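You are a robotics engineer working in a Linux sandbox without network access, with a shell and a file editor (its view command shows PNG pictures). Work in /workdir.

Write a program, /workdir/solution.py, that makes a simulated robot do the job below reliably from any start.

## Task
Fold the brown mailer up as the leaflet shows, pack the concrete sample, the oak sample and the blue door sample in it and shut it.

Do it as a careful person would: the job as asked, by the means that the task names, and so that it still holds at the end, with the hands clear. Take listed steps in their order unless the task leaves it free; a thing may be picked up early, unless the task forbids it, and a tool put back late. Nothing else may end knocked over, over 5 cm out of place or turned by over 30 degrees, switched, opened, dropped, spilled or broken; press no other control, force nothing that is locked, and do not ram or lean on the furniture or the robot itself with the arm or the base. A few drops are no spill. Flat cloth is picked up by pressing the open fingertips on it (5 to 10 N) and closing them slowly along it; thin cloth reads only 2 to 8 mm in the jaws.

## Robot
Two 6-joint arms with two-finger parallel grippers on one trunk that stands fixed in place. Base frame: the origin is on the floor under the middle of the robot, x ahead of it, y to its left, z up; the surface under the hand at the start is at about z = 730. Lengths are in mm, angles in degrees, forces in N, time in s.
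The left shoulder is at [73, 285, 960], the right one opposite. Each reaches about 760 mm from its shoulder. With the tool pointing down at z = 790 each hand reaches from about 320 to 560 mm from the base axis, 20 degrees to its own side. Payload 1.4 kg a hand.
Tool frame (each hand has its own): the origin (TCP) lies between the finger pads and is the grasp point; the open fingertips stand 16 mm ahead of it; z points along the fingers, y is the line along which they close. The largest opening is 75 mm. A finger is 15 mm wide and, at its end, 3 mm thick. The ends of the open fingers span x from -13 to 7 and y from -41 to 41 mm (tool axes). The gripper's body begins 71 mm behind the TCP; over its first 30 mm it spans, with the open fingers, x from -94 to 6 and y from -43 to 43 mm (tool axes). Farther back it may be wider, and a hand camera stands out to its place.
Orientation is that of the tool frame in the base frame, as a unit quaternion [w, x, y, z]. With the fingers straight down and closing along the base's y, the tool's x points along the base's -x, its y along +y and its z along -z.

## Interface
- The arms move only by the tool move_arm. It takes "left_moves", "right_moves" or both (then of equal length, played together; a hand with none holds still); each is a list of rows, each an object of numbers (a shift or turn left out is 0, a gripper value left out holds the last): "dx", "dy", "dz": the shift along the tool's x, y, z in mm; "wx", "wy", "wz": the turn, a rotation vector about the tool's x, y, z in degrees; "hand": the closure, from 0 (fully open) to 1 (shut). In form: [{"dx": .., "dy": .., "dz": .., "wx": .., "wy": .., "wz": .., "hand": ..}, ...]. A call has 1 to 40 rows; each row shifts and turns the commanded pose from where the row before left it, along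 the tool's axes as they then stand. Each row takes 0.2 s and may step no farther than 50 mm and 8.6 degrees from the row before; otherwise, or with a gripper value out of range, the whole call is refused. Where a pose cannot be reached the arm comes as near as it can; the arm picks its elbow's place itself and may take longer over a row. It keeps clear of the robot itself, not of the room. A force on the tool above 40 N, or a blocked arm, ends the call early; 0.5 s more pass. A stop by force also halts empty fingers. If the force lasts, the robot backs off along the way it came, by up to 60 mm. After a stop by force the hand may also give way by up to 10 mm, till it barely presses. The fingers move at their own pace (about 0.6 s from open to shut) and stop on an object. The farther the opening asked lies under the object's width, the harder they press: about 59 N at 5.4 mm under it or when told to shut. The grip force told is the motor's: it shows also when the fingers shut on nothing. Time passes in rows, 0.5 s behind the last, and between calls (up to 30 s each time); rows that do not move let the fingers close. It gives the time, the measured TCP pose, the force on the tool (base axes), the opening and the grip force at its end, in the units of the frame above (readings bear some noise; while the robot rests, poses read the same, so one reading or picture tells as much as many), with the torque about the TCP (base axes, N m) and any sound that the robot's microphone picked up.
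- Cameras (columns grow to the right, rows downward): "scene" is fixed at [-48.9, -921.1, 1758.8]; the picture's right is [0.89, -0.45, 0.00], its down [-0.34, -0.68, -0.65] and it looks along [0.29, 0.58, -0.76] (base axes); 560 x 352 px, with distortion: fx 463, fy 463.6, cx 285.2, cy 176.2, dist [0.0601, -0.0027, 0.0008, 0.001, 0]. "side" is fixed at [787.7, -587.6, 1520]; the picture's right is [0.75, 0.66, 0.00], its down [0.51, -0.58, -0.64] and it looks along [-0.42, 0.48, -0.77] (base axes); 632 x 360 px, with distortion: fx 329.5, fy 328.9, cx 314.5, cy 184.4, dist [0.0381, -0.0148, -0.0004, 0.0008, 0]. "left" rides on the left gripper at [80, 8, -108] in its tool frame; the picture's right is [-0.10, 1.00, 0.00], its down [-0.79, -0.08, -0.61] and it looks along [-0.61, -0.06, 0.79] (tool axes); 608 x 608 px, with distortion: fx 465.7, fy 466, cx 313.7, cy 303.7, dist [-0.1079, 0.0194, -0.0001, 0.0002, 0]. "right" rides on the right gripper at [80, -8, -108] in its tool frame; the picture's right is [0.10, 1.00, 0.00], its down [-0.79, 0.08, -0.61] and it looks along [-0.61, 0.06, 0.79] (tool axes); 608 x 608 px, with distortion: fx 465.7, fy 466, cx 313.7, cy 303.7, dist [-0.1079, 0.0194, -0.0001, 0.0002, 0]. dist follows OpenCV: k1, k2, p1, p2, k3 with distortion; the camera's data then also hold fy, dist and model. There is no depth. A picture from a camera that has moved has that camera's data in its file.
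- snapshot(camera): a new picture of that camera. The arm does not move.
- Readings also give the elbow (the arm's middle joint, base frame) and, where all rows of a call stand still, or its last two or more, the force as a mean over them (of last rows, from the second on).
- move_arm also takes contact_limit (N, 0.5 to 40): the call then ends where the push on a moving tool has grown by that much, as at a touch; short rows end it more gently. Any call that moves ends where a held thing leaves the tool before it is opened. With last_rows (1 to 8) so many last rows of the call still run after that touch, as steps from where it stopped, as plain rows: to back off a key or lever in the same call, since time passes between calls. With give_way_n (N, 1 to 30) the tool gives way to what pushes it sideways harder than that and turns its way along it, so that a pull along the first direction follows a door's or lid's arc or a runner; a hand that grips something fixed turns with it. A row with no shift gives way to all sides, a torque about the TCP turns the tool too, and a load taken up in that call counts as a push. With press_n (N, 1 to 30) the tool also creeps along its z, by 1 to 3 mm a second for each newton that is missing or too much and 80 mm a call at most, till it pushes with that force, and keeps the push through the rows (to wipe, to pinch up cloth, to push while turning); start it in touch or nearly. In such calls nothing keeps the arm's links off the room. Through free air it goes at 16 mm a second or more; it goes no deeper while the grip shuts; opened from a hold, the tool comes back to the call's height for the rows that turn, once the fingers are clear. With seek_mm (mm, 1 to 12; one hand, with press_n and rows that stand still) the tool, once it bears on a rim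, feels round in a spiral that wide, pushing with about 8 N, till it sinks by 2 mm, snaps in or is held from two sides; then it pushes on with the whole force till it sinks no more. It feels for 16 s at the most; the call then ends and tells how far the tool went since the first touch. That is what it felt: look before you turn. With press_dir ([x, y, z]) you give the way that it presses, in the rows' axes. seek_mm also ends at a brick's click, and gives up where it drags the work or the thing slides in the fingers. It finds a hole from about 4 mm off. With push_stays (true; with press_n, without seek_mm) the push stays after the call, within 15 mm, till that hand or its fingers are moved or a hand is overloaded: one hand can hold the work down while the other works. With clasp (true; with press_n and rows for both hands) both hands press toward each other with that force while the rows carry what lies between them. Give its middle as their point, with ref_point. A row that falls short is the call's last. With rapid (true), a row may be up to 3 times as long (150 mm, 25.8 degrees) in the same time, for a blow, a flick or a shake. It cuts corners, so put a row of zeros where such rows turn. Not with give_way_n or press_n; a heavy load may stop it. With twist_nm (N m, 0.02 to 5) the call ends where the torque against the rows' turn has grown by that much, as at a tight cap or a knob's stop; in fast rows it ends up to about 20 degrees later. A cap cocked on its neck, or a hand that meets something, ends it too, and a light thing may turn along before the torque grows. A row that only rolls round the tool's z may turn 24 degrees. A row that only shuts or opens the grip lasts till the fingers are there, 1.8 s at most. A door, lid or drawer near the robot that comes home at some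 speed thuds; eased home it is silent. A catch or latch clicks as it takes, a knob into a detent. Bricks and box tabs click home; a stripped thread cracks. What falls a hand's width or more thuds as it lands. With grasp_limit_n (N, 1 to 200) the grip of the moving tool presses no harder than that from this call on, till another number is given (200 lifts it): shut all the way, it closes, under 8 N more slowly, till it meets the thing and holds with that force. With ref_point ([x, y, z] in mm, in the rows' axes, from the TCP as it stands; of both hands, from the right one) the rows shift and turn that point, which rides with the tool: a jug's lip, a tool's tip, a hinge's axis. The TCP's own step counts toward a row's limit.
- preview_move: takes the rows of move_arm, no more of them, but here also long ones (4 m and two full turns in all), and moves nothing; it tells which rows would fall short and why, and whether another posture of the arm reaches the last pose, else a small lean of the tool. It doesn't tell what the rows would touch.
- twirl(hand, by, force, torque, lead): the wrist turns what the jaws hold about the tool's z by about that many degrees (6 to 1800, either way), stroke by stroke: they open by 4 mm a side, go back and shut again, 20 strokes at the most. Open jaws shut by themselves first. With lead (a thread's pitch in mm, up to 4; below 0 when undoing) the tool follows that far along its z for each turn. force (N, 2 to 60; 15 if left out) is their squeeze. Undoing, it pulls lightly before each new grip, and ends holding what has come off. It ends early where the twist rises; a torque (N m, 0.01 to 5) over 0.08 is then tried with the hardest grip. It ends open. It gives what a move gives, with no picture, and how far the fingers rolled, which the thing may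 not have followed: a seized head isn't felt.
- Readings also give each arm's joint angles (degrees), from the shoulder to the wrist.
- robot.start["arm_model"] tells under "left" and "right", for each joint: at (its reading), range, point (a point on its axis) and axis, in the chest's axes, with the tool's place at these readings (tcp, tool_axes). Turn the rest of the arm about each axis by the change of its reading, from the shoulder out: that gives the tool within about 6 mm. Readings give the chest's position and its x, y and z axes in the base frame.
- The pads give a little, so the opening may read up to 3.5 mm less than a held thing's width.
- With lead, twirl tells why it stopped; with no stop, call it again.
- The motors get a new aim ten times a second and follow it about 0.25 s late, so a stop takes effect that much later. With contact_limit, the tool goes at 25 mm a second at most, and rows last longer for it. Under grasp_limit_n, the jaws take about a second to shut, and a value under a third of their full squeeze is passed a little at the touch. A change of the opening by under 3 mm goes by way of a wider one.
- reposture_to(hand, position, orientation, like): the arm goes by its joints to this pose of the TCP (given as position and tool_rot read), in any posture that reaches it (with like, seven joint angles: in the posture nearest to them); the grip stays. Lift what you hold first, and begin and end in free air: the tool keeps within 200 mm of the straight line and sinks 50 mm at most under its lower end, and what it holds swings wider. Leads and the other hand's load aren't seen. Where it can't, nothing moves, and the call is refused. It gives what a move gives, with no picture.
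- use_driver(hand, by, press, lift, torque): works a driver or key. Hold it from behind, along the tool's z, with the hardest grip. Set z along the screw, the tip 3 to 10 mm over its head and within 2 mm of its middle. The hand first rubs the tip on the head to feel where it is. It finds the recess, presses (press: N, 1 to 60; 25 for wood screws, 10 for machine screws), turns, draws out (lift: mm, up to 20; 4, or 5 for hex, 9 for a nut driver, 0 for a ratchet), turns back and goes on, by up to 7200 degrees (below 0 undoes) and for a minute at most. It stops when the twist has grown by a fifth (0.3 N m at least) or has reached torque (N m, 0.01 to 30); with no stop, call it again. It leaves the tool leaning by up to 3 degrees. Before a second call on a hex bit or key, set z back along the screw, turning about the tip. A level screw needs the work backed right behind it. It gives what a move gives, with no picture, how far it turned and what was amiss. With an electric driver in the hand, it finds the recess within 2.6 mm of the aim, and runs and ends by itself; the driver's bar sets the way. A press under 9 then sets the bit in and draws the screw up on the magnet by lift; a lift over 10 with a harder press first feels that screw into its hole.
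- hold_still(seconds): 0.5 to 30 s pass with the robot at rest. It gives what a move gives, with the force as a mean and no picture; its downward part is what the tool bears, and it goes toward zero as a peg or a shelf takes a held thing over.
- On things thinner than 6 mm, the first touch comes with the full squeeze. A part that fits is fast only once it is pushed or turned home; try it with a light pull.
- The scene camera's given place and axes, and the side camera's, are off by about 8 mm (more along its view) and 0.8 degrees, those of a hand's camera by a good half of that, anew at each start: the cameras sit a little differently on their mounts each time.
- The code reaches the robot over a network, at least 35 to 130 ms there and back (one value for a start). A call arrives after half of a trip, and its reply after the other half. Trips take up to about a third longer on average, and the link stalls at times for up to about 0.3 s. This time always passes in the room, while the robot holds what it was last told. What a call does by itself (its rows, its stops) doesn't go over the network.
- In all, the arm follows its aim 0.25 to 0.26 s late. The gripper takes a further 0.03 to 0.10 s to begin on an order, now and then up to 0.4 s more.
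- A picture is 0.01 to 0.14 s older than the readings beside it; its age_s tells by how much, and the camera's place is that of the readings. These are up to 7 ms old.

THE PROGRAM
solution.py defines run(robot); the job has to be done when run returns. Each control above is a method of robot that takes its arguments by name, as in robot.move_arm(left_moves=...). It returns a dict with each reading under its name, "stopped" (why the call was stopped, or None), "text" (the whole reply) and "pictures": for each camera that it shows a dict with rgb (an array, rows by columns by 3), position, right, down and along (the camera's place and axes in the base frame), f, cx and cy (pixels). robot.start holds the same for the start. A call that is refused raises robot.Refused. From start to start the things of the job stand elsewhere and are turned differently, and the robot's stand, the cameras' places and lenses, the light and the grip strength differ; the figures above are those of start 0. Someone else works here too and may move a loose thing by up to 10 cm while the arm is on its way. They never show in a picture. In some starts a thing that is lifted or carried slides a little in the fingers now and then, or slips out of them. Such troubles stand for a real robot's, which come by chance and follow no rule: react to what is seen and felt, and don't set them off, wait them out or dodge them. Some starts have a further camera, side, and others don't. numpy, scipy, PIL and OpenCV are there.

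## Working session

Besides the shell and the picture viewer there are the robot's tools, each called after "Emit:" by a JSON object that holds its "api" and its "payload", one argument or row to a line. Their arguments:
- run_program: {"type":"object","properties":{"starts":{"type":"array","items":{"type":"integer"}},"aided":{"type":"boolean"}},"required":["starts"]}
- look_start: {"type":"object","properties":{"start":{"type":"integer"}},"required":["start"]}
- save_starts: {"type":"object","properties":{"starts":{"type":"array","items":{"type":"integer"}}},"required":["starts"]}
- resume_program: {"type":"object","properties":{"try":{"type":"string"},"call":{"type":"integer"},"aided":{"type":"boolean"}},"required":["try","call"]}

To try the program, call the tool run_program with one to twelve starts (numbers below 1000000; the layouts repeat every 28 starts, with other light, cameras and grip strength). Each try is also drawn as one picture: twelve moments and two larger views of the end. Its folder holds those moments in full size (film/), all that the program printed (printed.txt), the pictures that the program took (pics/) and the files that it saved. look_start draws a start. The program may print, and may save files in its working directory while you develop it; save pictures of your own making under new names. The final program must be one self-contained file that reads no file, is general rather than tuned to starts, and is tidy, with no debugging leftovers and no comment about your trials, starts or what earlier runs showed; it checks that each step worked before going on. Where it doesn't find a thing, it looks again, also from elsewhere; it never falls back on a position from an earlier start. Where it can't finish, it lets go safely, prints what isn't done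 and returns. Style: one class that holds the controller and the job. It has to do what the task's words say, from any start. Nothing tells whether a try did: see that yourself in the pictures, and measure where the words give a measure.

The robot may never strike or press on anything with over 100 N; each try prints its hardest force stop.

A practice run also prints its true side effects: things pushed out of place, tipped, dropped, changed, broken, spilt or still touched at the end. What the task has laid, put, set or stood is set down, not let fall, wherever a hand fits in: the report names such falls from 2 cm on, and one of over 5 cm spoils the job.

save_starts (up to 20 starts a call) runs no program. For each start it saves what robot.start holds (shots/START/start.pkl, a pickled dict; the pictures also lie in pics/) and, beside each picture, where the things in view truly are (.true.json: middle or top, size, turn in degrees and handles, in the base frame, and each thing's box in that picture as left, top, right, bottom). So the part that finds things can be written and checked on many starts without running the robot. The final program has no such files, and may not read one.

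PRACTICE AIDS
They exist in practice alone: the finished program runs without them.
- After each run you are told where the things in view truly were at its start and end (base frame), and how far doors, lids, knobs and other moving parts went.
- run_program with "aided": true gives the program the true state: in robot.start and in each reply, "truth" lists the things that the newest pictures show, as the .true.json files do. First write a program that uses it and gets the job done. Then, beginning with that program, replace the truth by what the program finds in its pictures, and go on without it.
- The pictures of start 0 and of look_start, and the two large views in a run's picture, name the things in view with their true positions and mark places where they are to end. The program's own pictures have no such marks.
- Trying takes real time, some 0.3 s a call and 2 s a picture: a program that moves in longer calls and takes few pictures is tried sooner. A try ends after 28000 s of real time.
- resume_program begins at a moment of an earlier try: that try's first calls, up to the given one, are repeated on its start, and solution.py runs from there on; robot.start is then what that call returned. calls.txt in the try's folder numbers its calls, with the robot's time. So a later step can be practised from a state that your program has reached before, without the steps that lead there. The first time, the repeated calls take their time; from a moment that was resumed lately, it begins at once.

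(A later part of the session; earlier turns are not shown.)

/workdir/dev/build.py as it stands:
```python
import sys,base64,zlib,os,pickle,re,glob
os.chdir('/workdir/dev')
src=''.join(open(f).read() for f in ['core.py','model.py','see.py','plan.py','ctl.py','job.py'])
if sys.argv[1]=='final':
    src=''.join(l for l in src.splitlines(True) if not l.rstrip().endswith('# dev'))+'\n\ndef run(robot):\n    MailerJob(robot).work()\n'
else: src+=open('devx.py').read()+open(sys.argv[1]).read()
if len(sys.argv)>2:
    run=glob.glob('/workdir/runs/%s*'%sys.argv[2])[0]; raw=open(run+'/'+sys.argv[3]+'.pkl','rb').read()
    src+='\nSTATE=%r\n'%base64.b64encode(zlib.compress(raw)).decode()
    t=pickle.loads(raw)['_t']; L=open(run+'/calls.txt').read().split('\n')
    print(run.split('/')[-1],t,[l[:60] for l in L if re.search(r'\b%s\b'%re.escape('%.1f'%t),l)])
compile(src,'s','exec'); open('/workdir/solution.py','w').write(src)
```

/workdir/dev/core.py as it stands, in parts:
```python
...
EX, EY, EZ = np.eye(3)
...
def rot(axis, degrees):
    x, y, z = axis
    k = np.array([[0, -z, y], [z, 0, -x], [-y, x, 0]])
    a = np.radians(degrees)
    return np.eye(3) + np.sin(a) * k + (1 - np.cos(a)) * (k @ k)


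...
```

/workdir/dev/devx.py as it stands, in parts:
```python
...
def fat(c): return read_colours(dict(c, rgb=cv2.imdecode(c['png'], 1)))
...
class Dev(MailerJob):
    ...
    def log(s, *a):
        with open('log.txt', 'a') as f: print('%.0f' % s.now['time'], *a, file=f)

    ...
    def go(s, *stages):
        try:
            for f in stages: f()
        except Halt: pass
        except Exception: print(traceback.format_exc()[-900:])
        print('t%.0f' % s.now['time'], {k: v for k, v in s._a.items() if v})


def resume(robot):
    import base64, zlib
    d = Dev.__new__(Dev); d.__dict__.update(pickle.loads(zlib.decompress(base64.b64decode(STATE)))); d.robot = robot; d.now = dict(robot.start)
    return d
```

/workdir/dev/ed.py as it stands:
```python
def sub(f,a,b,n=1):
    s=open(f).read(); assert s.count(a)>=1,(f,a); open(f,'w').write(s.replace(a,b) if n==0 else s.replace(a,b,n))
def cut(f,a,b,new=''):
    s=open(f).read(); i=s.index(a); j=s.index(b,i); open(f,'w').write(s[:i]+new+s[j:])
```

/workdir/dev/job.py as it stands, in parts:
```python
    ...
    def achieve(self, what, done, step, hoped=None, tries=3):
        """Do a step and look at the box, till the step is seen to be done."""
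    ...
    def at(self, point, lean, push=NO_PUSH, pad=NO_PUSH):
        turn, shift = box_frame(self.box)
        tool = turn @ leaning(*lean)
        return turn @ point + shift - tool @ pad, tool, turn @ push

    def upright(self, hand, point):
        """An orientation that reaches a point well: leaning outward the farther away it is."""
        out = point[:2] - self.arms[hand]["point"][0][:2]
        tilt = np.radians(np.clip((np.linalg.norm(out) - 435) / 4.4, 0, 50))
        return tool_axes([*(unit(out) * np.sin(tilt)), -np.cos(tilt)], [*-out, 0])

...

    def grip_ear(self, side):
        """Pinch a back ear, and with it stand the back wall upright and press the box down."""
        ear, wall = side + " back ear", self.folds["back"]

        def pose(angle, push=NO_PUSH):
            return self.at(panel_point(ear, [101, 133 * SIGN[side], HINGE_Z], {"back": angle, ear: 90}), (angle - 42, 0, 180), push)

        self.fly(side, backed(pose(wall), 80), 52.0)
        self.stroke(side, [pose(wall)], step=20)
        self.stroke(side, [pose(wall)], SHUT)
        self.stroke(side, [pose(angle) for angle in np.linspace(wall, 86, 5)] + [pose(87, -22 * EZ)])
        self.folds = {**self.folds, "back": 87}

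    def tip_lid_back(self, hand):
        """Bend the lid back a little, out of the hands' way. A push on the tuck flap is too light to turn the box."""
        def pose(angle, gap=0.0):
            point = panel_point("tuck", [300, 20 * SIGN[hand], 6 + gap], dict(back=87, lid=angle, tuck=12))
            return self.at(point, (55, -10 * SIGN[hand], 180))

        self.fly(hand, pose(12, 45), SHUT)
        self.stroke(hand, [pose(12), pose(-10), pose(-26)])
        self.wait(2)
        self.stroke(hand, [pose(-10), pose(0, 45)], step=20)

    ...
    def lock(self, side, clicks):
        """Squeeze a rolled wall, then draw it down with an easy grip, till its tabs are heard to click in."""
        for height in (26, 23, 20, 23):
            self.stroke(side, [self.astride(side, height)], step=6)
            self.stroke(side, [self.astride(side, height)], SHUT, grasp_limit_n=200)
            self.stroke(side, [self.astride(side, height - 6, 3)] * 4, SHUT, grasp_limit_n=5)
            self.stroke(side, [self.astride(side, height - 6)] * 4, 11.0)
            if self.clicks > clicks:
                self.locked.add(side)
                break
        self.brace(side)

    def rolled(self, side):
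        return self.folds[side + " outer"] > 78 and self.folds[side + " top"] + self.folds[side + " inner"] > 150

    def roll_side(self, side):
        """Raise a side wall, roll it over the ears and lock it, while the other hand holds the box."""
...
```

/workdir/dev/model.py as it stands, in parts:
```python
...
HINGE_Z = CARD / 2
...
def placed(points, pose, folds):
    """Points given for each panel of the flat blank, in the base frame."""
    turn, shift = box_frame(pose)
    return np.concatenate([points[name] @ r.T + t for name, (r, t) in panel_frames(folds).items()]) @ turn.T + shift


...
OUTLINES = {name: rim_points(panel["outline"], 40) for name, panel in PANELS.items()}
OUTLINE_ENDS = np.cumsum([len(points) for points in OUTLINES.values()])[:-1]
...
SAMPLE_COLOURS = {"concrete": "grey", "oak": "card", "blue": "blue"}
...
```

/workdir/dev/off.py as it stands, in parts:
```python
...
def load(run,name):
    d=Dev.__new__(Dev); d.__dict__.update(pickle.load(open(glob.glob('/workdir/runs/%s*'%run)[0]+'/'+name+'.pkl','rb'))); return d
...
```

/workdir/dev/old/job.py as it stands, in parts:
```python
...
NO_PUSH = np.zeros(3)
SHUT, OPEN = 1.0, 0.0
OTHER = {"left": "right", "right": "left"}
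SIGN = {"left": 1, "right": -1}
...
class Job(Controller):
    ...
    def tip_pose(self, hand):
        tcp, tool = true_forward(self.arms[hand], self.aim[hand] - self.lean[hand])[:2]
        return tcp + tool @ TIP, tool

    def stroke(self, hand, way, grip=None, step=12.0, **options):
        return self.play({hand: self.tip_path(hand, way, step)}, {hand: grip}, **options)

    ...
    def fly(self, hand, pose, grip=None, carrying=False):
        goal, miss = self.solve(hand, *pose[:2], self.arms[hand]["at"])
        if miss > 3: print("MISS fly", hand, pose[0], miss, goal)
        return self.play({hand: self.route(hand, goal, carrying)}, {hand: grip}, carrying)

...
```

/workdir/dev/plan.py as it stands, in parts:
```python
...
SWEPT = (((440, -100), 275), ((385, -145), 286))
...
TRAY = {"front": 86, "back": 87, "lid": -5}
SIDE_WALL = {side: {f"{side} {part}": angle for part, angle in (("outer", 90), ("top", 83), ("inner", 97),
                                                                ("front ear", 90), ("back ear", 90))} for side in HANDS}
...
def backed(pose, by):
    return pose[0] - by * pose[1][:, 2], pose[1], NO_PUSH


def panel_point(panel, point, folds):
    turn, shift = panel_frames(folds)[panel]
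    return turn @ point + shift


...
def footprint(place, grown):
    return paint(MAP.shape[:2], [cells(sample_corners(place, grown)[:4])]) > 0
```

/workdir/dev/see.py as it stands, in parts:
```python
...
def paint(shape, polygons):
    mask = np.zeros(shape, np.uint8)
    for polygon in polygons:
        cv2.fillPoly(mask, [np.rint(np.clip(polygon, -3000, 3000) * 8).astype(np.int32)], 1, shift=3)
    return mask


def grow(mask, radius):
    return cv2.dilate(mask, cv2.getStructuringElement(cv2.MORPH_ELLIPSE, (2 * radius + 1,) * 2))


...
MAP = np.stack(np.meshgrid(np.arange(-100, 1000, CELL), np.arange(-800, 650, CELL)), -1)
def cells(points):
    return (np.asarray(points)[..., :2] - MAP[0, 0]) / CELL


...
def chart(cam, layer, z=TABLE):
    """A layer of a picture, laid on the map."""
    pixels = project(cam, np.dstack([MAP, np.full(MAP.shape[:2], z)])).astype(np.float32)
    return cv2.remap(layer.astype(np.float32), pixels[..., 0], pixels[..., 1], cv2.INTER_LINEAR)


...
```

```bash
cd /workdir/runs; awk '/MARK peeled/{p=1} p' 071_start44/log.txt | cut -c1-200 | head -60; echo; for s in 55 60; do grep -B4 -A2 "STOP" 071_start$s/log.txt | grep -v SAMPLES | cut -c1-230 | grep -B4 -A2 "passed its"; done
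```

```text
731 MARK peeled {'Lfe': 84, 'front': 85, 'Ro': 0, 'Rt': 1, 'Ri': 15, 'Rfe': 90, 'Rbe': 90, 'back': 69, 'Lo': 0, 'Lt': 1, 'Li': 15, 'Lbe': 89, 'Rw': 0, 'lid': 10, 'Lw': 0, 'tuck': 17}
731 STEP roll the right side wall
733    roll_side>grip_ear>fly l(6 102 122) e(-0 2 2) F(1 -0 2) w52  
734    roll_side>grip_ear l(44 100 51) e(-0 0 1) F(1 -1 0) w52  
736    roll_side>grip_ear l(43 100 50) e(-0 0 0) F(1 -1 1) w2 box(-2 1 0) Lbe=90 
738    roll_side>grip_ear l(26 103 34) e(-5 3 -8) F(-4 3 24) w2 box(0 -0 0) back=87 
741    roll_side>tip_lid_back>fly r(-17 -19 218) e(-0 1 0) F(0 0 1) w0 back=88 
745    roll_side>tip_lid_back r(129 -20 222) e(-3 -0 -3) F(-5 -1 -0) w0 lid=-24 tuck=7 
748      
750    roll_side>tip_lid_back r(16 -20 232) e(0 0 0) F(3 0 0) w0 Li=14 lid=-10 tuck=12 
752    look>park>watch_from r(-154 -173 329) e(-0 -0 -2) F(-0 -0 -0) w75 back=89 
753 LOOK 21 [ 438.8 -127.8    0.8] off [-2.8 -1.1  0.2] n [0.1] Lfe=84-12 front=85+7 back=89+3 Lbe=90-2 lid=-10-5 tuck=12+6
757    roll_side>slip_under>fly r(-0 -279 49) e(-0 0 1) F(0 0 0) w0 box(-3 -1 0) back=90 
758    roll_side>slip_under r(-0 -264 11) e(-0 -1 -0) F(-0 0 0) w0  
760    roll_side>slip_under r(1 -242 4) e(1 -5 -0) F(1 -3 1) w0  
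761    roll_side>steer>glide r(-0 -238 21) e(-0 -2 -3) F(-0 -1 -1) w0 Ro=5 Rt=2 Ri=17 
764    roll_side>steer>glide r(4 -215 77) e(0 -2 -0) F(2 -2 -3) w0 Ro=19 Rt=8 Ri=27 back=91 
767    roll_side>steer>glide r(9 -163 113) e(1 3 3) F(-0 -2 -0) w0 Ro=47 Rt=9 Ri=29 back=92 
769    roll_side>steer>glide r(9 -123 115) e(-1 4 3) F(2 -1 -1) w0 Ro=70 Rt=7 Ri=26 Rfe=89 
771    roll_side>steer>glide r(12 -101 105) e(-1 1 0) F(2 -3 2) w6 Ro=86 Rt=8 Rw=-2 
772    roll_side>steer>glide r(13 -95 93) e(-2 2 0) F(-1 -1 4) w31 Ro=89 Rt=12 Ri=38 Rfe=90 Rw=-5 
773    roll_side>steer>glide r(14 -91 78) e(-2 -3 -3) F(-3 -2 6) w41 Ro=90 Rt=14 Ri=69 
775    roll_side>steer>glide r(24 -84 67) e(9 -3 4) F(1 0 5) w46 Ri=88 Rw=-3 
776    roll_side>steer>glide r(19 -85 50) e(4 -4 1) F(2 1 2) w45 Rt=12 Ri=114 Rfe=91 Rbe=92 Rw=-2 
778    roll_side>steer>glide r(15 -86 38) e(2 -1 2) F(1 -1 3) w39 Rt=13 Ri=130 back=91 
779    roll_side>steer>glide r(12 -88 28) e(-0 3 1) F(2 1 0) w32 Rt=16 Ri=138 Rfe=90 Rbe=90 
781    roll_side>lock r(12 -90 27) e(2 9 1) F(1 4 -1) w34  
782    roll_side>lock r(12 -99 26) e(2 1 0) F(2 1 -0) w8 Rt=55 Ri=124 
783    roll_side>lock r(12 -99 21) e(2 1 1) F(-2 -1 6) w10 Rt=58 Ri=121 
785    roll_side>lock r(15 -98 23) e(5 1 3) F(0 -1 1) w11 Rt=54 Ri=123 
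786    roll_side>lock r(13 -98 24) e(3 1 1) F(2 1 -3) w12 Rt=55 Ri=122 Lbe=91 
787    roll_side>lock r(13 -99 24) e(3 0 1) F(3 1 -3) w8 Rt=56 Ri=123 
788    roll_side>lock r(12 -99 21) e(2 0 4) F(-5 -1 15) w9 Rt=59 Ri=120 Lbe=90 
790    roll_side>lock r(17 -98 23) e(7 1 6) F(1 1 5) w12 Rt=60 Ri=117 Lbe=91 
792    roll_side>lock r(16 -99 23) e(6 1 3) F(1 -0 2) w9 Rt=59 Ri=120 
798    roll_side>lock r(15 -99 22) e(5 0 2) F(2 1 0) w9 Rt=60 
799    roll_side>lock r(15 -99 20) e(5 1 6) F(-9 -2 27) w9 Rt=63 Ri=117 
800    roll_side>lock r(16 -99 21) e(6 0 7) F(-6 -1 17) w11 Rt=69 Ri=109 
802    roll_side>lock r(12 -99 24) e(2 1 1) F(1 1 -0) w11 Rt=64 Ri=114 
803    roll_side>lock r(12 -99 24) e(2 1 1) F(-0 1 -0) w8 Ri=116 
805    roll_side>lock r(12 -99 20) e(2 0 3) F(-3 -1 12) w9  
806    roll_side>lock r(14 -99 21) e(4 1 4) F(-4 0 8) w12 Rt=66 Ri=112 
808    lock>brace r(13 -99 22) e(3 1 1) F(1 -0 -0) w8 Ri=114 
809    lock>brace r(9 -99 18) e(-1 0 -2) F(-2 -0 24) w8  
811    roll_side>let_go l(27 98 41) e(-0 -1 -2) F(-0 0 -0) w2 Lbe=90 
812    roll_side>let_go l(26 99 41) e(-1 -1 -2) F(1 -2 -1) w30 Lbe=89 
814    roll_side>let_go>lift_off l(-40 98 110) e(0 -2 0) F(2 -2 -1) w30 Rw=-1 
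815    roll_side>let_go r(13 -99 22) e(3 1 2) F(1 -0 1) w8  
816    roll_side>let_go r(15 -96 23) e(5 3 3) F(0 1 2) w29 box(-3 -5 -1) Ro=89 Rt=58 Ri=103 Rfe=89 back=90 
818    roll_side>let_go>lift_off r(-50 -98 93) e(1 1 -0) F(3 1 -1) w30 box(-52 -17 -10) tilt14 Rt=51 Ri=107 Lo=1 
821    look>park>watch_from l(-164 258 329) e(1 -0 -0) F(-2 0 -2) w75 tilt14 Rt=50 lid=-9 
824    look>park>watch_from r(-158 -173 330) e(0 -0 -1) F(-0 -1 -0) w74 box(-142 -147 30) Rt=34 Ri=77 Rfe=88 Rbe=87 back=69  heard: thud
825 LOOK 22 [ 300.5 -276.9   30.6] off [-1.4  0.7  0.4] n [0.5] Lfe=84-12 front=85+0 Ro=89-16 Rt=34+15 Ri=77+19 Rfe=88+3 Rbe=87+3 back=69+1 lid=-9-1 tuck=12+5
825 STEP roll the right side wall
825 STEP move the mailer
825 MISS fly right [ 271. -359.  843.] 41.4 [ -10.    3.  130.   60.   81. -116.]
825 LOOK 23 [ 300.3 -277.    30.6] off [-1.1  0.6  0.4] n [0.3] Lfe=84-12 front=85+0 Ro=89-16 Rt=34+15 Ri=77+19 Rbe=87+3 back=69+0 tuck=12+5
825 STEP move the mailer
825 MISS fly right [ 271. -360.  843.] 41.4 [ -10.    3.  130.   60.   81. -116.]
825 LOOK 24 [ 300.2 -276.9   30.5] off [-1.1  0.5  0.5] n [0.2] Lfe=84-12 front=85+0 Ro=89-16 Rt=34+15 Ri=77+19 Rbe=87+3 back=69+0 tuck=12+5

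244 slide [ 330.4 -124.2  -20. ] 28 37 [array([ 0., 40.,  5.]), array([220.,   0.,   5.])]
249    drag>press_on>fly l(-12 49 66) e(-3 3 2) F(-4 3 0) w0 box(-3 2 0)  
252    drag>press_on>fly r(211 -7 63) e(2 -0 -1) F(-5 -3 0) w0  
254    slide_blank>drag>press_on l(-2 42 2) e(-2 2 -3) F(-2 0 15) w0 r(219 -1 2) e(-1 -1 -3) F(2 -0 16) w0  
261 STOP stopped in row 28 (right hand): the force on the tool passed its limit at 40 N (the readings are from after the stop); the commanded pose is now the measured one
262    slide_blank>drag l(64 61 7) e(0 -1 1) F(-2 1 1) w0 r(139 -147 5) e(2 -0 1) F(-1 -2 1) w0 box(11 16 -32) Rw=1 
263    withdraw>let_go l(64 61 7) e(0 -1 1) F(-3 1 0) w0  
144 slide [ 308.8 -160.5  -18.9] 23 38 [array([20., 40.,  5.]), array([200., -40.,   5.])]
148    drag>press_on>fly l(6 51 60) e(0 -0 -2) F(-3 2 0) w0  
151    drag>press_on>fly r(200 -40 64) e(0 -0 -0) F(-4 -2 1) w0  
153    slide_blank>drag>press_on l(17 40 2) e(-3 0 -3) F(2 -1 13) w0 r(201 -41 3) e(1 -1 -2) F(-1 -1 14) w0  
158 STOP stopped in row 24 (left hand): the force on the tool passed its limit at 40 N (the readings are from after the stop); the commanded pose is now the measured one
160    slide_blank>drag l(68 71 6) e(1 -1 1) F(-1 -0 0) w0 r(134 -109 6) e(2 0 1) F(-1 -1 4) w0 box(7 35 -28) Lbe=1 
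161    withdraw>let_go l(68 71 6) e(1 -1 1) F(-0 -1 0) w0  
```

```bash
cd /workdir/runs; cat > /workdir/dev/c.py <<'EOF'
import glob,re
for f in sorted(glob.glob('/workdir/runs/06[89]*/log.txt')+glob.glob('/workdir/runs/071*/log.txt')):
    L=open(f).read().split('\n'); cur={}; out=[]; on=False; n=0
    for l in L:
        for k,v in re.findall(r' (\w+)=(-?\d+)(?= |$)',l): cur[k]=int(v)
        if 'grip_ear l' in l or 'grip_ear r' in l:
            n+=1
            if n==3: on=True; out.append(re.search(r'e\(.*?\) F\(.*?\)',l).group(0)+' w'+re.search(r' w(\d+)',l).group(1))
        if on and ('LOOK' in l or 'grip_ear' in l or 'steer' in l): out.append(str(cur.get('back')))
        if on and 'lock' in l: out.append('front %d'%cur['front']); break
    print(f.split('/')[-2],' '.join(out))
EOF
python /workdir/dev/c.py
```

```text
068_start28 
068_start32 e(-5 3 -9) F(-6 4 25) w2 86 86 86 86 86 86 86 86 86 86 86 87 87 front 80
068_start33 e(-5 3 -7) F(-6 3 25) w2 86 87 87 87 87 87 87 87 87 87 87 88 88 front 86
068_start38 e(-5 1 -9) F(-4 1 22) w2 86 86 86 86 86 86 86 86 86 86 86 87 87 front 85
068_start40 e(-5 2 -9) F(-5 3 24) w2 86 87 87 88 87 87 87 87 87 87 87 88 88 front 86
068_start48 
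068_start50 
068_start52 e(-5 1 -9) F(-6 3 25) w2 86 86 87 87 87 87 87 87 87 87 87 88 88 front 85
068_start54 e(-6 5 -9) F(-5 3 25) w2 86 87 87 87 87 87 87 87 87 87 87 88 88 front 86
068_start55 e(-4 3 -7) F(-5 3 25) w2 86 86 87 87 87 87 87 87 87 87 87 87 88 front 86
068_start65 e(-6 3 -11) F(-6 2 25) w2 86 87 87 88 87 87 87 87 87 87 87 87 87 front 85
068_start67 e(-4 2 -8) F(-4 1 24) w2 87 87 87 88 88 88 88 88 88 88 88 88 88 front 86
069_start41 e(-5 3 -9) F(-5 3 25) w2 86 86 86 87 86 86 86 86 86 86 86 87 87 front 86
069_start42 e(-5 4 -9) F(-5 2 24) w2 86 87 87 87 87 87 87 87 87 87 87 87 88 front 85
069_start43 e(-4 6 -7) F(-3 1 25) w2 86 87 87 87 87 87 87 87 87 87 87 88 88 front 80
069_start44 e(-4 3 -8) F(-5 1 25) w2 86 88 89 90 90 90 90 90 90 90 90 90 91 front 85
069_start45 e(-3 2 -7) F(-4 2 23) w2 87 87 87 87 87 87 87 87 87 87 87 88 88 front 86
069_start46 e(-4 4 -8) F(-5 1 24) w2 86 86 87 87 87 87 87 87 87 87 87 87 87 front 85
069_start47 e(-5 3 -9) F(-5 2 23) w2 87 87 87 88 87 87 87 87 87 87 87 88 88 front 86
069_start49 e(-5 3 -9) F(-3 3 24) w2 87 88 88 88 88 88 88 88 88 88 88 89 89 front 86
069_start51 e(-7 4 -10) F(-7 2 25) w2 89 92 78 75 75 75 75 88 90 78 75 75 75 75 86 91 92 92 92 92 92 92 92 92 92 91 91 front 85
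069_start53 e(-5 1 -8) F(-5 2 24) w2 86 86 87 87 87 87 87 87 87 87 87 87 87 front 86
069_start56 e(-4 3 -8) F(-3 1 23) w2 87 87 87 87 87 87 87 87 87 87 87 88 88 front 86
069_start78 e(-4 3 -7) F(-4 1 25) w2 86 87 87 87 87 87 87 87 87 87 87 88 88 front 86
071_start33 e(-6 4 -8) F(-5 2 25) w2 86 87 87 88 88 88 88 88 88 88 88 88 88 front 86
071_start38 e(-4 0 -6) F(-5 2 24) w2 87 88 88 88 88 88 88 88 88 88 88 88 88 front 85
071_start40 e(-5 2 -7) F(-5 4 25) w2 86 87 87 87 87 87 87 87 87 87 87 87 87 front 86
071_start44 e(-5 3 -8) F(-4 3 24) w2 87 89 90 91 92 92 92 92 92 92 92 91 91 front 85
071_start51 e(-5 3 -9) F(-6 3 25) w2 87 88 89 89 90 90 90 90 90 90 90 91 91 front 85
071_start52 e(-6 2 -8) F(-4 3 24) w2 86 86 87 87 87 87 87 87 87 87 87 87 87 front 85
071_start54 e(-6 5 -9) F(-4 1 23) w2 86 87 87 87 87 87 87 87 87 87 87 88 88 front 86
071_start55 e(-4 1 -9) F(-5 2 23) w2 86 86 86 87 87 87 87 87 87 87 87 87 87 front 86
071_start57 e(-4 4 -9) F(-5 2 25) w2 86 86 87 87 87 87 87 87 87 87 87 87 87 front 86
071_start58 e(-5 2 -9) F(-6 1 26) w2 86 87 87 87 87 87 87 87 87 87 87 88 88 front 85
071_start59 e(-4 3 -8) F(-6 4 24) w2 87 87 87 88 88 88 88 88 88 88 88 88 88 front 86
071_start60 e(-4 2 -7) F(-3 2 23) w2 86 86 87 87 87 87 87 87 87 87 87 87 87 front 85
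```

```bash
cd /workdir/runs; grep -n "^2[5-6][0-9] " 071_start55/log.txt | cut -c1-200 | sed -n 1,3p; grep -n "STOP" -A12 071_start55/log.txt | grep -A12 "passed its" | cut -c1-200; grep -n " 26[0-2]\.[0-9]" 071_start55/calls.txt | cut -c1-400; ls 071_start55 071_start55/film | head -70 | tr '\n' ' '
```

```text
108:252    drag>press_on>fly r(211 -7 63) e(2 -0 -1) F(-5 -3 0) w0  
109:254    slide_blank>drag>press_on l(-2 42 2) e(-2 2 -3) F(-2 0 15) w0 r(219 -1 2) e(-1 -1 -3) F(2 -0 16) w0  
110:261 STOP stopped in row 28 (right hand): the force on the tool passed its limit at 40 N (the readings are from after the stop); the commanded pose is now the measured one
110:261 STOP stopped in row 28 (right hand): the force on the tool passed its limit at 40 N (the readings are from after the stop); the commanded pose is now the measured one
111-262    slide_blank>drag l(64 61 7) e(0 -1 1) F(-2 1 1) w0 r(139 -147 5) e(2 -0 1) F(-1 -2 1) w0 box(11 16 -32) Rw=1 
112-263    withdraw>let_go l(64 61 7) e(0 -1 1) F(-3 1 0) w0  
113-264    withdraw>let_go l(64 59 6) e(0 -2 1) F(-2 0 -0) w12 box(11 17 -32)  
114-266    withdraw>let_go>lift_off l(36 77 96) e(-1 -3 2) F(1 -1 -1) w12 Rw=0 
115-267    withdraw>let_go r(139 -147 5) e(2 -0 1) F(0 -0 -0) w0  
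116-268    withdraw>let_go r(138 -147 5) e(1 0 0) F(-3 -1 1) w12  
117-269    withdraw>let_go>lift_off r(124 -150 99) e(1 1 0) F(1 0 -2) w12  
118-272    look>park>watch_from r(18 -189 334) e(0 -2 0) F(1 0 1) w75  
119-275    look>park>watch_from l(-143 218 326) e(1 -1 -1) F(1 -1 1) w75  
120-276 LOOK 4 [ 350.2 -114.6  -52.7] off [-4.  -0.9  0.7] n [0.2] 
121-276 STEP move the mailer
122-276 slide [ 350.2 -114.6  -52.7] 23 23 [array([20.,  0.,  5.]), array([240.,  60.,   5.])]
126:126 260.7 s move_arm
127:127 261.5 s reposture_to
128:128 262.3 s reposture_to
071_start55: bent.pkl calls.txt cleared.pkl ears.pkl film film.png flat.pkl front.pkl inside0967.pkl inside1116.pkl inside1153.pkl inside1157.pkl left.pkl log.txt look01.pkl look02.pkl look03.pkl look04.pkl look05.pkl look06.pkl look07.pkl look08.pkl look09.pkl look10.pkl look11.pkl look12.pkl look13.pkl look14.pkl look15.pkl look16.pkl look17.pkl look18.pkl look19.pkl look20.pkl look21.pkl look22.pkl look23.pkl look24.pkl look25.pkl look26.pkl look27.pkl look28.pkl look29.pkl look30.pkl look31.pkl look32.pkl look33.pkl look34.pkl look35.pkl look36.pkl look37.pkl look38.pkl look39.pkl packed.pkl peeled.pkl pics printed.txt right.pkl samples0082.pkl samples0147.pkl samples0187.pkl samples0940.pkl samples1003.pkl samples1043.pkl samples1079.pkl sighted.pkl solution.py walls.pkl  
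```

```bash
cd /workdir/dev && cat > c.py <<'EOF'
from ed import *
cut('job.py','    def grip_ear(self, side):','    def tip_lid_back','''    def grip_ear(self, side):
        """Pinch a back ear, and with it stand the back wall upright and press the box down.

        The ear is held close to its wall, so that the press does not turn the wall past upright."""
        ear, wall = side + " back ear", self.folds["back"]

        def pose(angle, push=NO_PUSH):
            point = panel_point(ear, [103, 122 * SIGN[side], HINGE_Z], {"back": angle, ear: 90})
            return self.at(point, (angle - 39, 0, 180), push)

        self.fly(side, backed(pose(wall), 80), 52.0)
        self.stroke(side, [pose(wall)], step=20)
        self.stroke(side, [pose(wall)], SHUT)
        self.stroke(side, [pose(angle) for angle in np.linspace(wall, 86, 5)] + [pose(86, [2, 0, -21])])
        self.folds = {**self.folds, "back": 87}

''')
sub('job.py','''        """Squeeze a rolled wall, then draw it down with an easy grip, till its tabs are heard to click in."""
        for height in (26, 23, 20, 23):
''','''        """Squeeze a rolled wall, then draw it down with an easy grip, till its tabs are heard to click in.

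        The back wall may be in their way, so a hand that holds it by its ear eases it back for the third attempt."""
        for height, ease_back in ((26, 0), (23, 0), (23, 1), (20, 0), (23, 0)):
            if ease_back and not self.locked:
                tip, tool, _ = self.tip_pose(OTHER[side])
                self.stroke(OTHER[side], [(tip + [4, 0, 2], rot(EY, 4) @ tool, 0.7 * self.push[OTHER[side]])])
''')
EOF
python c.py; cat > x.py <<'EOF'

def run(robot):
    d = resume(robot)
    d.go(lambda: d.achieve("roll", lambda: "right" in d.locked and d.rolled("right"), lambda: d.roll_side("right"), {**TRAY, **SIDE_WALL["right"]}))
EOF
python build.py x.py 071_start44 peeled
```

```text
071_start44 730.6 ['368 730.6 s hold_still']
```

Emit:
{"api": "resume_program", "payload": {
  "try": "071_start44",
  "call": 368,
  "aided": true
}}

```text
start 44: the program ran to its end; ended at 1235 s after 307 calls; force stops 0; side effects: none; picture: runs/072_start44/film.png
truly, at the start (base frame, mm): brown mailer middle [417.0, -233.0, 731.0], turned -141.0 degrees; concrete sample middle [399.0, 152.0, 738.0], turned -116.0 degrees; brown mailer inside top [419.0, -236.0, 733.0], turned -141.0 degrees; oak sample middle [641.0, 55.0, 738.0], turned -94.0 degrees; blue door sample middle [319.0, -27.0, 738.0], turned -175.0 degrees; brown mailer right front ear middle [257.0, -237.0, 731.0], turned to -0.0 degrees (shut 90.0, open 0.0); brown mailer right outer wall middle [307.0, -320.0, 731.0], turned to 0.0 degrees (shut 90.0, open 0.0); brown mailer front wall middle [355.0, -157.0, 731.0], turned to 0.0 degrees (shut 90.0, open 0.0); brown mailer right wall top middle [276.0, -345.0, 731.0], turned to 0.0 degrees (shut 90.0, open 0.0); brown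 mailer right inner wall middle [246.0, -370.0, 731.0], turned to 0.0 degrees (shut 90.0, open 0.0); brown mailer right back ear middle [377.0, -388.0, 731.0], turned to 0.0 degrees (shut 90.0, open 0.0); brown mailer back wall middle [478.0, -309.0, 731.0], turned to -0.0 degrees (shut 90.0, open 0.0); brown mailer left front ear middle [456.0, -78.0, 731.0], turned to -0.0 degrees (shut 90.0, open 0.0); brown mailer left outer wall middle [526.0, -145.0, 731.0], turned to 0.0 degrees (shut 90.0, open 0.0); soap nozzle middle [411.0, 311.0, 742.0], turned 80.0 degrees; spout bush middle [250.0, 325.0, 747.0], turned -90.0 degrees
truly, at the end (base frame, mm): brown mailer middle [444.0, -61.0, 732.0], turned 166.0 degrees; concrete sample middle [356.0, 211.0, 738.0], turned -107.0 degrees; brown mailer inside top [443.0, -64.0, 733.0], turned 166.0 degrees; oak sample middle [553.0, 193.0, 738.0], turned -102.0 degrees; blue door sample middle [456.0, 222.0, 738.0], turned -102.0 degrees; brown mailer right lid wing middle [280.0, -219.0, 732.0], turned to 0.3 degrees (shut 90.0, open 0.0); brown mailer tuck flap middle [373.0, -339.0, 732.0], turned to -0.0 degrees (shut 90.0, open 0.0); brown mailer right front ear middle [345.0, 65.0, 732.0], turned to 0.2 degrees (shut 90.0, open 0.0); brown mailer lid middle [396.0, -249.0, 732.0], turned to 0.0 degrees (shut 90.0, open 0.0); brown mailer right inner wall middle [232.0, -6.0, 732.0], turned to 0.0 degrees (shut 90.0, open 0.0); brown mailer right wall top middle [270.0, -16.0, 732.0], turned to 0.0 degrees (shut 90.0, open 0.0); spout bush middle [250.0, 325.0, 747.0], turned -90.0 degrees; swivel spout middle [459.0, 387.0, 842.0], turned 50.0 degrees; brown mailer right outer wall middle [309.0, -26.0, 732.0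], turned to -0.0 degrees (shut 90.0, open 0.0); spout trim ring middle [320.0, 325.0, 736.0], turned -90.0 degrees; brown mailer right back ear middle [296.0, -122.0, 732.0], turned to 0.3 degrees (shut 90.0, open 0.0)
truly, parts that move: brown mailer right front ear turns from 90 (shut) to 0 (open) degrees: -0 at the start, -0 to 0.3 on the way, 0.2 at the end; brown mailer right outer wall turns from 90 (shut) to 0 (open) degrees: 0 at the start, 0 to 0.1 on the way, -0 at the end; brown mailer front wall turns from 90 (shut) to 0 (open) degrees: 0 at the start, -0.1 to 0.4 on the way, 0.3 at the end; brown mailer right wall top turns from 90 (shut) to 0 (open) degrees: 0 at the start, -0.1 to 0 on the way, 0 at the end; brown mailer right inner wall turns from 90 (shut) to 0 (open) degrees: 0 at the start, -0.1 to 0 on the way, 0 at the end; brown mailer right back ear turns from 90 (shut) to 0 (open) degrees: 0 at the start, 0 to 0.4 on the way, 0.3 at the end; brown mailer back wall turns from 90 (shut) to 0 (open) degrees: -0 at the start, -0.2 to 0.1 on the way, -0 at the end; brown mailer left front ear turns from 90 (shut) to 0 (open) degrees: -0 at the start, -0.1 to 0.3 on the way, 0.2 at the end
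While I tried to roll: a pose was out of reach
While I tried to roll: I could not move the mailer
While I tried to roll: I could not move the mailer
Traceback (most recent call last):
  File "solution.py", line 1937, in go
    for f in stages: f()
                     ~^^
  File "solution.py", line 1950, in <lambda>
    d.go(lambda: d.achieve("roll", lambda: "right" in d.locked and d.rolled("right"), lambda: d.roll_side("right"), {**TRAY, **SIDE_WALL["right"]}))
                 ~~~~~~~~~^^^^^^^^^^^^^^^^^^^^^^^^^^^^^^^^^^^^^^^^^^^^^^^^^^^^^^^^^^^^^^^^^^^^^^^^^^^^^^^^^^^^^^^^^^^^^^^^^^^^^^^^^^^^^^^^^^^^^^^^^
  File "solution.py", line 1126, in achieve
    raise Setback(f"I could not {what}")
<run_path>.Setback: I could not roll

t1227 {}
```

```bash
cd /workdir/runs; head -8 072_start44/log.txt | cut -c1-220; head -3 072_start44/calls.txt; sed -n 366,371p 072_start44/calls.txt; grep -n "LOOK\|MARK\|slide\|blank\|sights" 071_start44/log.txt | head -24 | cut -c1-170; grep -n "def grip_ear" -A16 /workdir/dev/job.py
```

```text
730 STEP roll
733    roll_side>grip_ear>fly l(14 101 118) e(0 1 2) F(3 -2 -0) w52 box(-26 114 -97) Lfe=0 front=0 Rfe=0 Rbe=0 back=0 Lt=0 Li=0 Lbe=0 lid=0 
735    roll_side>grip_ear l(55 101 48) e(-0 1 0) F(-2 2 0) w52  
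736    roll_side>grip_ear l(55 100 48) e(0 -0 0) F(-1 2 -0) w0  
739    roll_side>grip_ear l(7 119 5) e(-36 19 -39) F(-1 1 3) w0 Rt=0 
742    roll_side>tip_lid_back>fly r(-16 -20 218) e(0 0 1) F(1 0 1) w0  
745    roll_side>tip_lid_back r(132 -20 225) e(-1 -0 1) F(-3 -1 1) w0  
748      
1 0.8 s reposture_to
2 1.7 s reposture_to
3 4.3 s move_arm
366 728.6 s snapshot
367 728.8 s snapshot
368 730.5 s hold_still
369 733.0 s move_arm
370 734.7 s move_arm
371 736.0 s move_arm
3:8 blank [ 410. -235.  -50.] 1.84
6:23    prepare>take_sights>watch_from l(-246 78 110) e(1 -0 1) F(-0 0 1) w75 box(1 7 1)  
8:26    prepare>take_sights>watch_from l(-122 -22 135) e(0 2 0) F(-3 0 -2) w75 box(1 8 2)  
10:30    prepare>take_sights>watch_from l(-115 146 147) e(-1 -1 -1) F(0 -0 0) w75 box(2 4 0)  
12:33    prepare>take_sights>watch_from l(-60 45 149) e(0 1 1) F(-2 -0 -0) w75 box(3 2 0)  
14:36    prepare>take_sights>watch_from l(-105 82 138) e(-0 -1 -2) F(2 1 0) w75  
16:41    take_sights>park>watch_from l(-370 109 326) e(1 -1 -1) F(2 1 0) w75  
17:46    prepare>take_sights>watch_from r(-16 -61 122) e(0 -1 -0) F(-1 -0 0) w75  
19:51    prepare>take_sights>watch_from r(-42 78 106) e(-1 -1 0) F(-0 -5 -0) w75  
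21:55    prepare>take_sights>watch_from r(20 -10 135) e(1 -0 -0) F(2 2 -0) w75 box(2 1 0)  
23:58    prepare>take_sights>watch_from r(42 -28 148) e(-1 -0 -0) F(-1 -1 0) w75  
25:62    prepare>take_sights>watch_from r(36 11 152) e(-1 0 -0) F(-0 -1 0) w75  
27:66    take_sights>park>watch_from r(-28 -149 331) e(1 1 -1) F(-0 1 0) w75 box(2 -1 0)  
30:66 sights [7, 7] [1.5 0.9 2.  1.2 2.  2.2 2.5 1.8 1.4 1.6 1.3 1.9 1.4 1.6 1.5 1.3] [ 416.4 -231.2  -51.4] [ 416.5 -231.   -51.4]
32:71 MARK sighted {'Lfe': 0, 'front': 0, 'Ro': 0, 'Rt': 0, 'Ri': 0, 'Rfe': 0, 'Rbe': 0, 'back': 0, 'Lo': 0, 'Lt': 0, 'Li': 0, 'Lbe': 0, 'Rw': 0, 'lid': 0, 'Lw': 0}
78:146 LOOK 1 [ 416.9 -232.7  -51.5] off [ 0.3 -0.1  0.5] n [0.1] 
80:148 MARK cleared {'Lfe': 0, 'front': 0, 'Ro': 0, 'Rt': 0, 'Ri': 0, 'Rfe': 0, 'Rbe': 0, 'back': 0, 'Lo': 0, 'Lt': 0, 'Li': 0, 'Lbe': 0, 'Rw': 0, 'lid': 0, 'Lw': 0}
82:148 slide [ 416.9 -232.7  -51.5] 17 17 [array([-120.,  120.,    5.]), array([ 60., -20.,   5.])]
85:156    slide_blank>drag>press_on l(-124 120 0) e(-4 -0 -5) F(-3 -1 13) w0 r(59 -21 2) e(-1 -1 -3) F(1 3 13) w0  
87:159    slide_blank>drag l(-152 125 -0) e(0 0 0) F(2 1 1) w0 r(34 -13 4) e(1 -1 0) F(-0 1 -1) w0 box(-16 3 -1)  
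96:173 LOOK 2 [ 409.2 -218.5  -51.4] off [-0.3 -1.3  0.4] n [0.1] 
98:173 slide [ 409.2 -218.5  -51.4] 16 16 [array([-120.,  120.,    5.]), array([ 60., -20.,   5.])]
101:182    slide_blank>drag>press_on l(-124 119 -0) e(-4 -1 -5) F(-3 -1 12) w0 r(60 -20 2) e(0 -0 -3) F(-1 -0 11) w0  
102:187    slide_blank>drag l(-255 153 -2) e(9 2 -7) F(1 -1 3) w0 r(-84 12 2) e(-1 1 -3) F(-0 -1 7) w0 box(-94 16 -1)  
233:    def grip_ear(self, side):
234-        """Pinch a back ear, and with it stand the back wall upright and press the box down.
235-
236-        The ear is held close to its wall, so that the press does not turn the wall past upright."""
237-        ear, wall = side + " back ear", self.folds["back"]
238-
239-        def pose(angle, push=NO_PUSH):
240-            point = panel_point(ear, [103, 122 * SIGN[side], HINGE_Z], {"back": angle, ear: 90})
241-            return self.at(point, (angle - 39, 0, 180), push)
242-
243-        self.fly(side, backed(pose(wall), 80), 52.0)
244-        self.stroke(side, [pose(wall)], step=20)
245-        self.stroke(side, [pose(wall)], SHUT)
246-        self.stroke(side, [pose(angle) for angle in np.linspace(wall, 86, 5)] + [pose(86, [2, 0, -21])])
247-        self.folds = {**self.folds, "back": 87}
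248-
249-    def tip_lid_back(self, hand):
```

View /workdir/runs/072_start44/film.png

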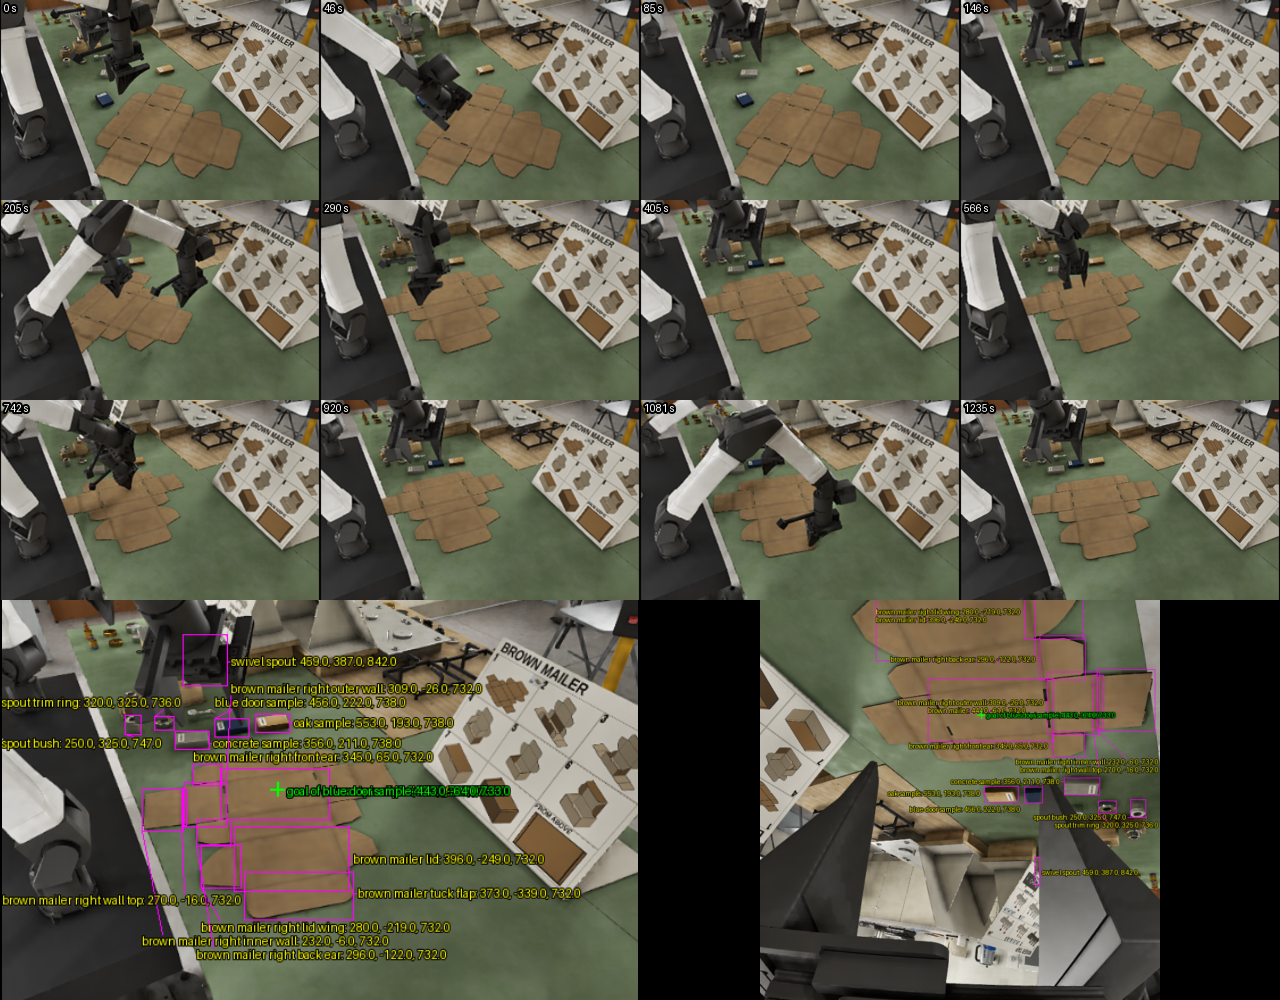

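```bash
cd /workdir/dev && cat off.py && cat > c.py <<'EOF'
exec(open('off.py').read())
import glob
tiles=[]
for d in sorted(glob.glob('/workdir/runs/06[89]*')+glob.glob('/workdir/runs/071*')):
    fs=sorted(glob.glob(d+'/samples*.pkl'))
    if not fs: continue
    k=pickle.load(open(fs[0],'rb')); cams=[fat(c) for c in k['cams']]
    free=np.max([chart(c,c['mat']) for c in cams],0)>0.5
    own=paint(MAP.shape[:2],np.split(cells(placed(OUTLINES,k['box'],k['folds'])),OUTLINE_ENDS))
    own=grow(own,3)>0
    for n in SAMPLE_COLOURS:
        t=next((t for kk,t in k['things'].items() if kk.startswith(n)),None)
        if t: own|=footprint([*t['centre'][:2],t['yaw']+90],(20,20))
    swept=np.any([np.linalg.norm(MAP-c,axis=2)<r-25 for c,r in SWEPT],0)
    bad=swept&~free&~own
    print(d.split('/')[-1],int(bad.sum()),int((bad&(MAP[...,0]>330)).sum()),int((bad&(MAP[...,0]>330)&(MAP[...,1]>-150)).sum()),end=' | ')
    im=np.dstack([free*120+own*60,free*120+swept*60,bad*255]).astype(np.uint8)[50:240,40:190]
    im=cv2.putText(np.ascontiguousarray(im[::-1]),d[-2:],(2,14),0,.5,(255,255,255)); tiles.append(im)
while len(tiles)%9: tiles.append(0*tiles[0])
cv2.imwrite('/tmp/free.png',np.vstack([np.hstack(tiles[i:i+9]) for i in range(0,len(tiles),9)]))
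EOF
python c.py
```

```text
import pickle,glob
exec(''.join(open('/workdir/dev/'+f).read() for f in ['core.py','model.py','see.py','plan.py','ctl.py','job.py','devx.py']))
Dev.log=lambda s,*a:print(*a)
def load(run,name):
    d=Dev.__new__(Dev); d.__dict__.update(pickle.load(open(glob.glob('/workdir/runs/%s*'%run)[0]+'/'+name+'.pkl','rb'))); return d
def fresh(s):
    class R: start=pickle.load(open(f'/workdir/shots/{s}/start.pkl','rb'))
    return Dev(R)
068_start28 171 0 0 | 068_start32 514 208 0 | 068_start33 571 463 0 | 068_start38 1240 77 0 | 068_start40 247 0 0 | 068_start50 301 105 0 | 068_start52 499 26 0 | 068_start54 1984 114 0 | 068_start55 1755 913 0 | 068_start65 1622 0 0 | 068_start67 2477 145 0 | 069_start41 1847 82 0 | 069_start42 603 6 0 | 069_start43 1697 136 0 | 069_start44 680 0 0 | 069_start45 1703 0 0 | 069_start46 1315 1 0 | 069_start47 2523 387 0 | 069_start49 2816 617 0 | 069_start51 583 0 0 | 069_start53 588 0 0 | 069_start56 103 0 0 | 069_start78 184 16 0 | 071_start33 576 468 0 | 071_start38 1223 75 0 | 071_start40 245 0 0 | 071_start44 685 0 0 | 071_start51 593 0 0 | 071_start52 490 20 0 | 071_start54 2003 110 0 | 071_start55 1761 921 0 | 071_start57 309 28 0 | 071_start58 626 60 0 | 071_start59 1781 105 0 | 071_start60 333 55 0 | 
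```

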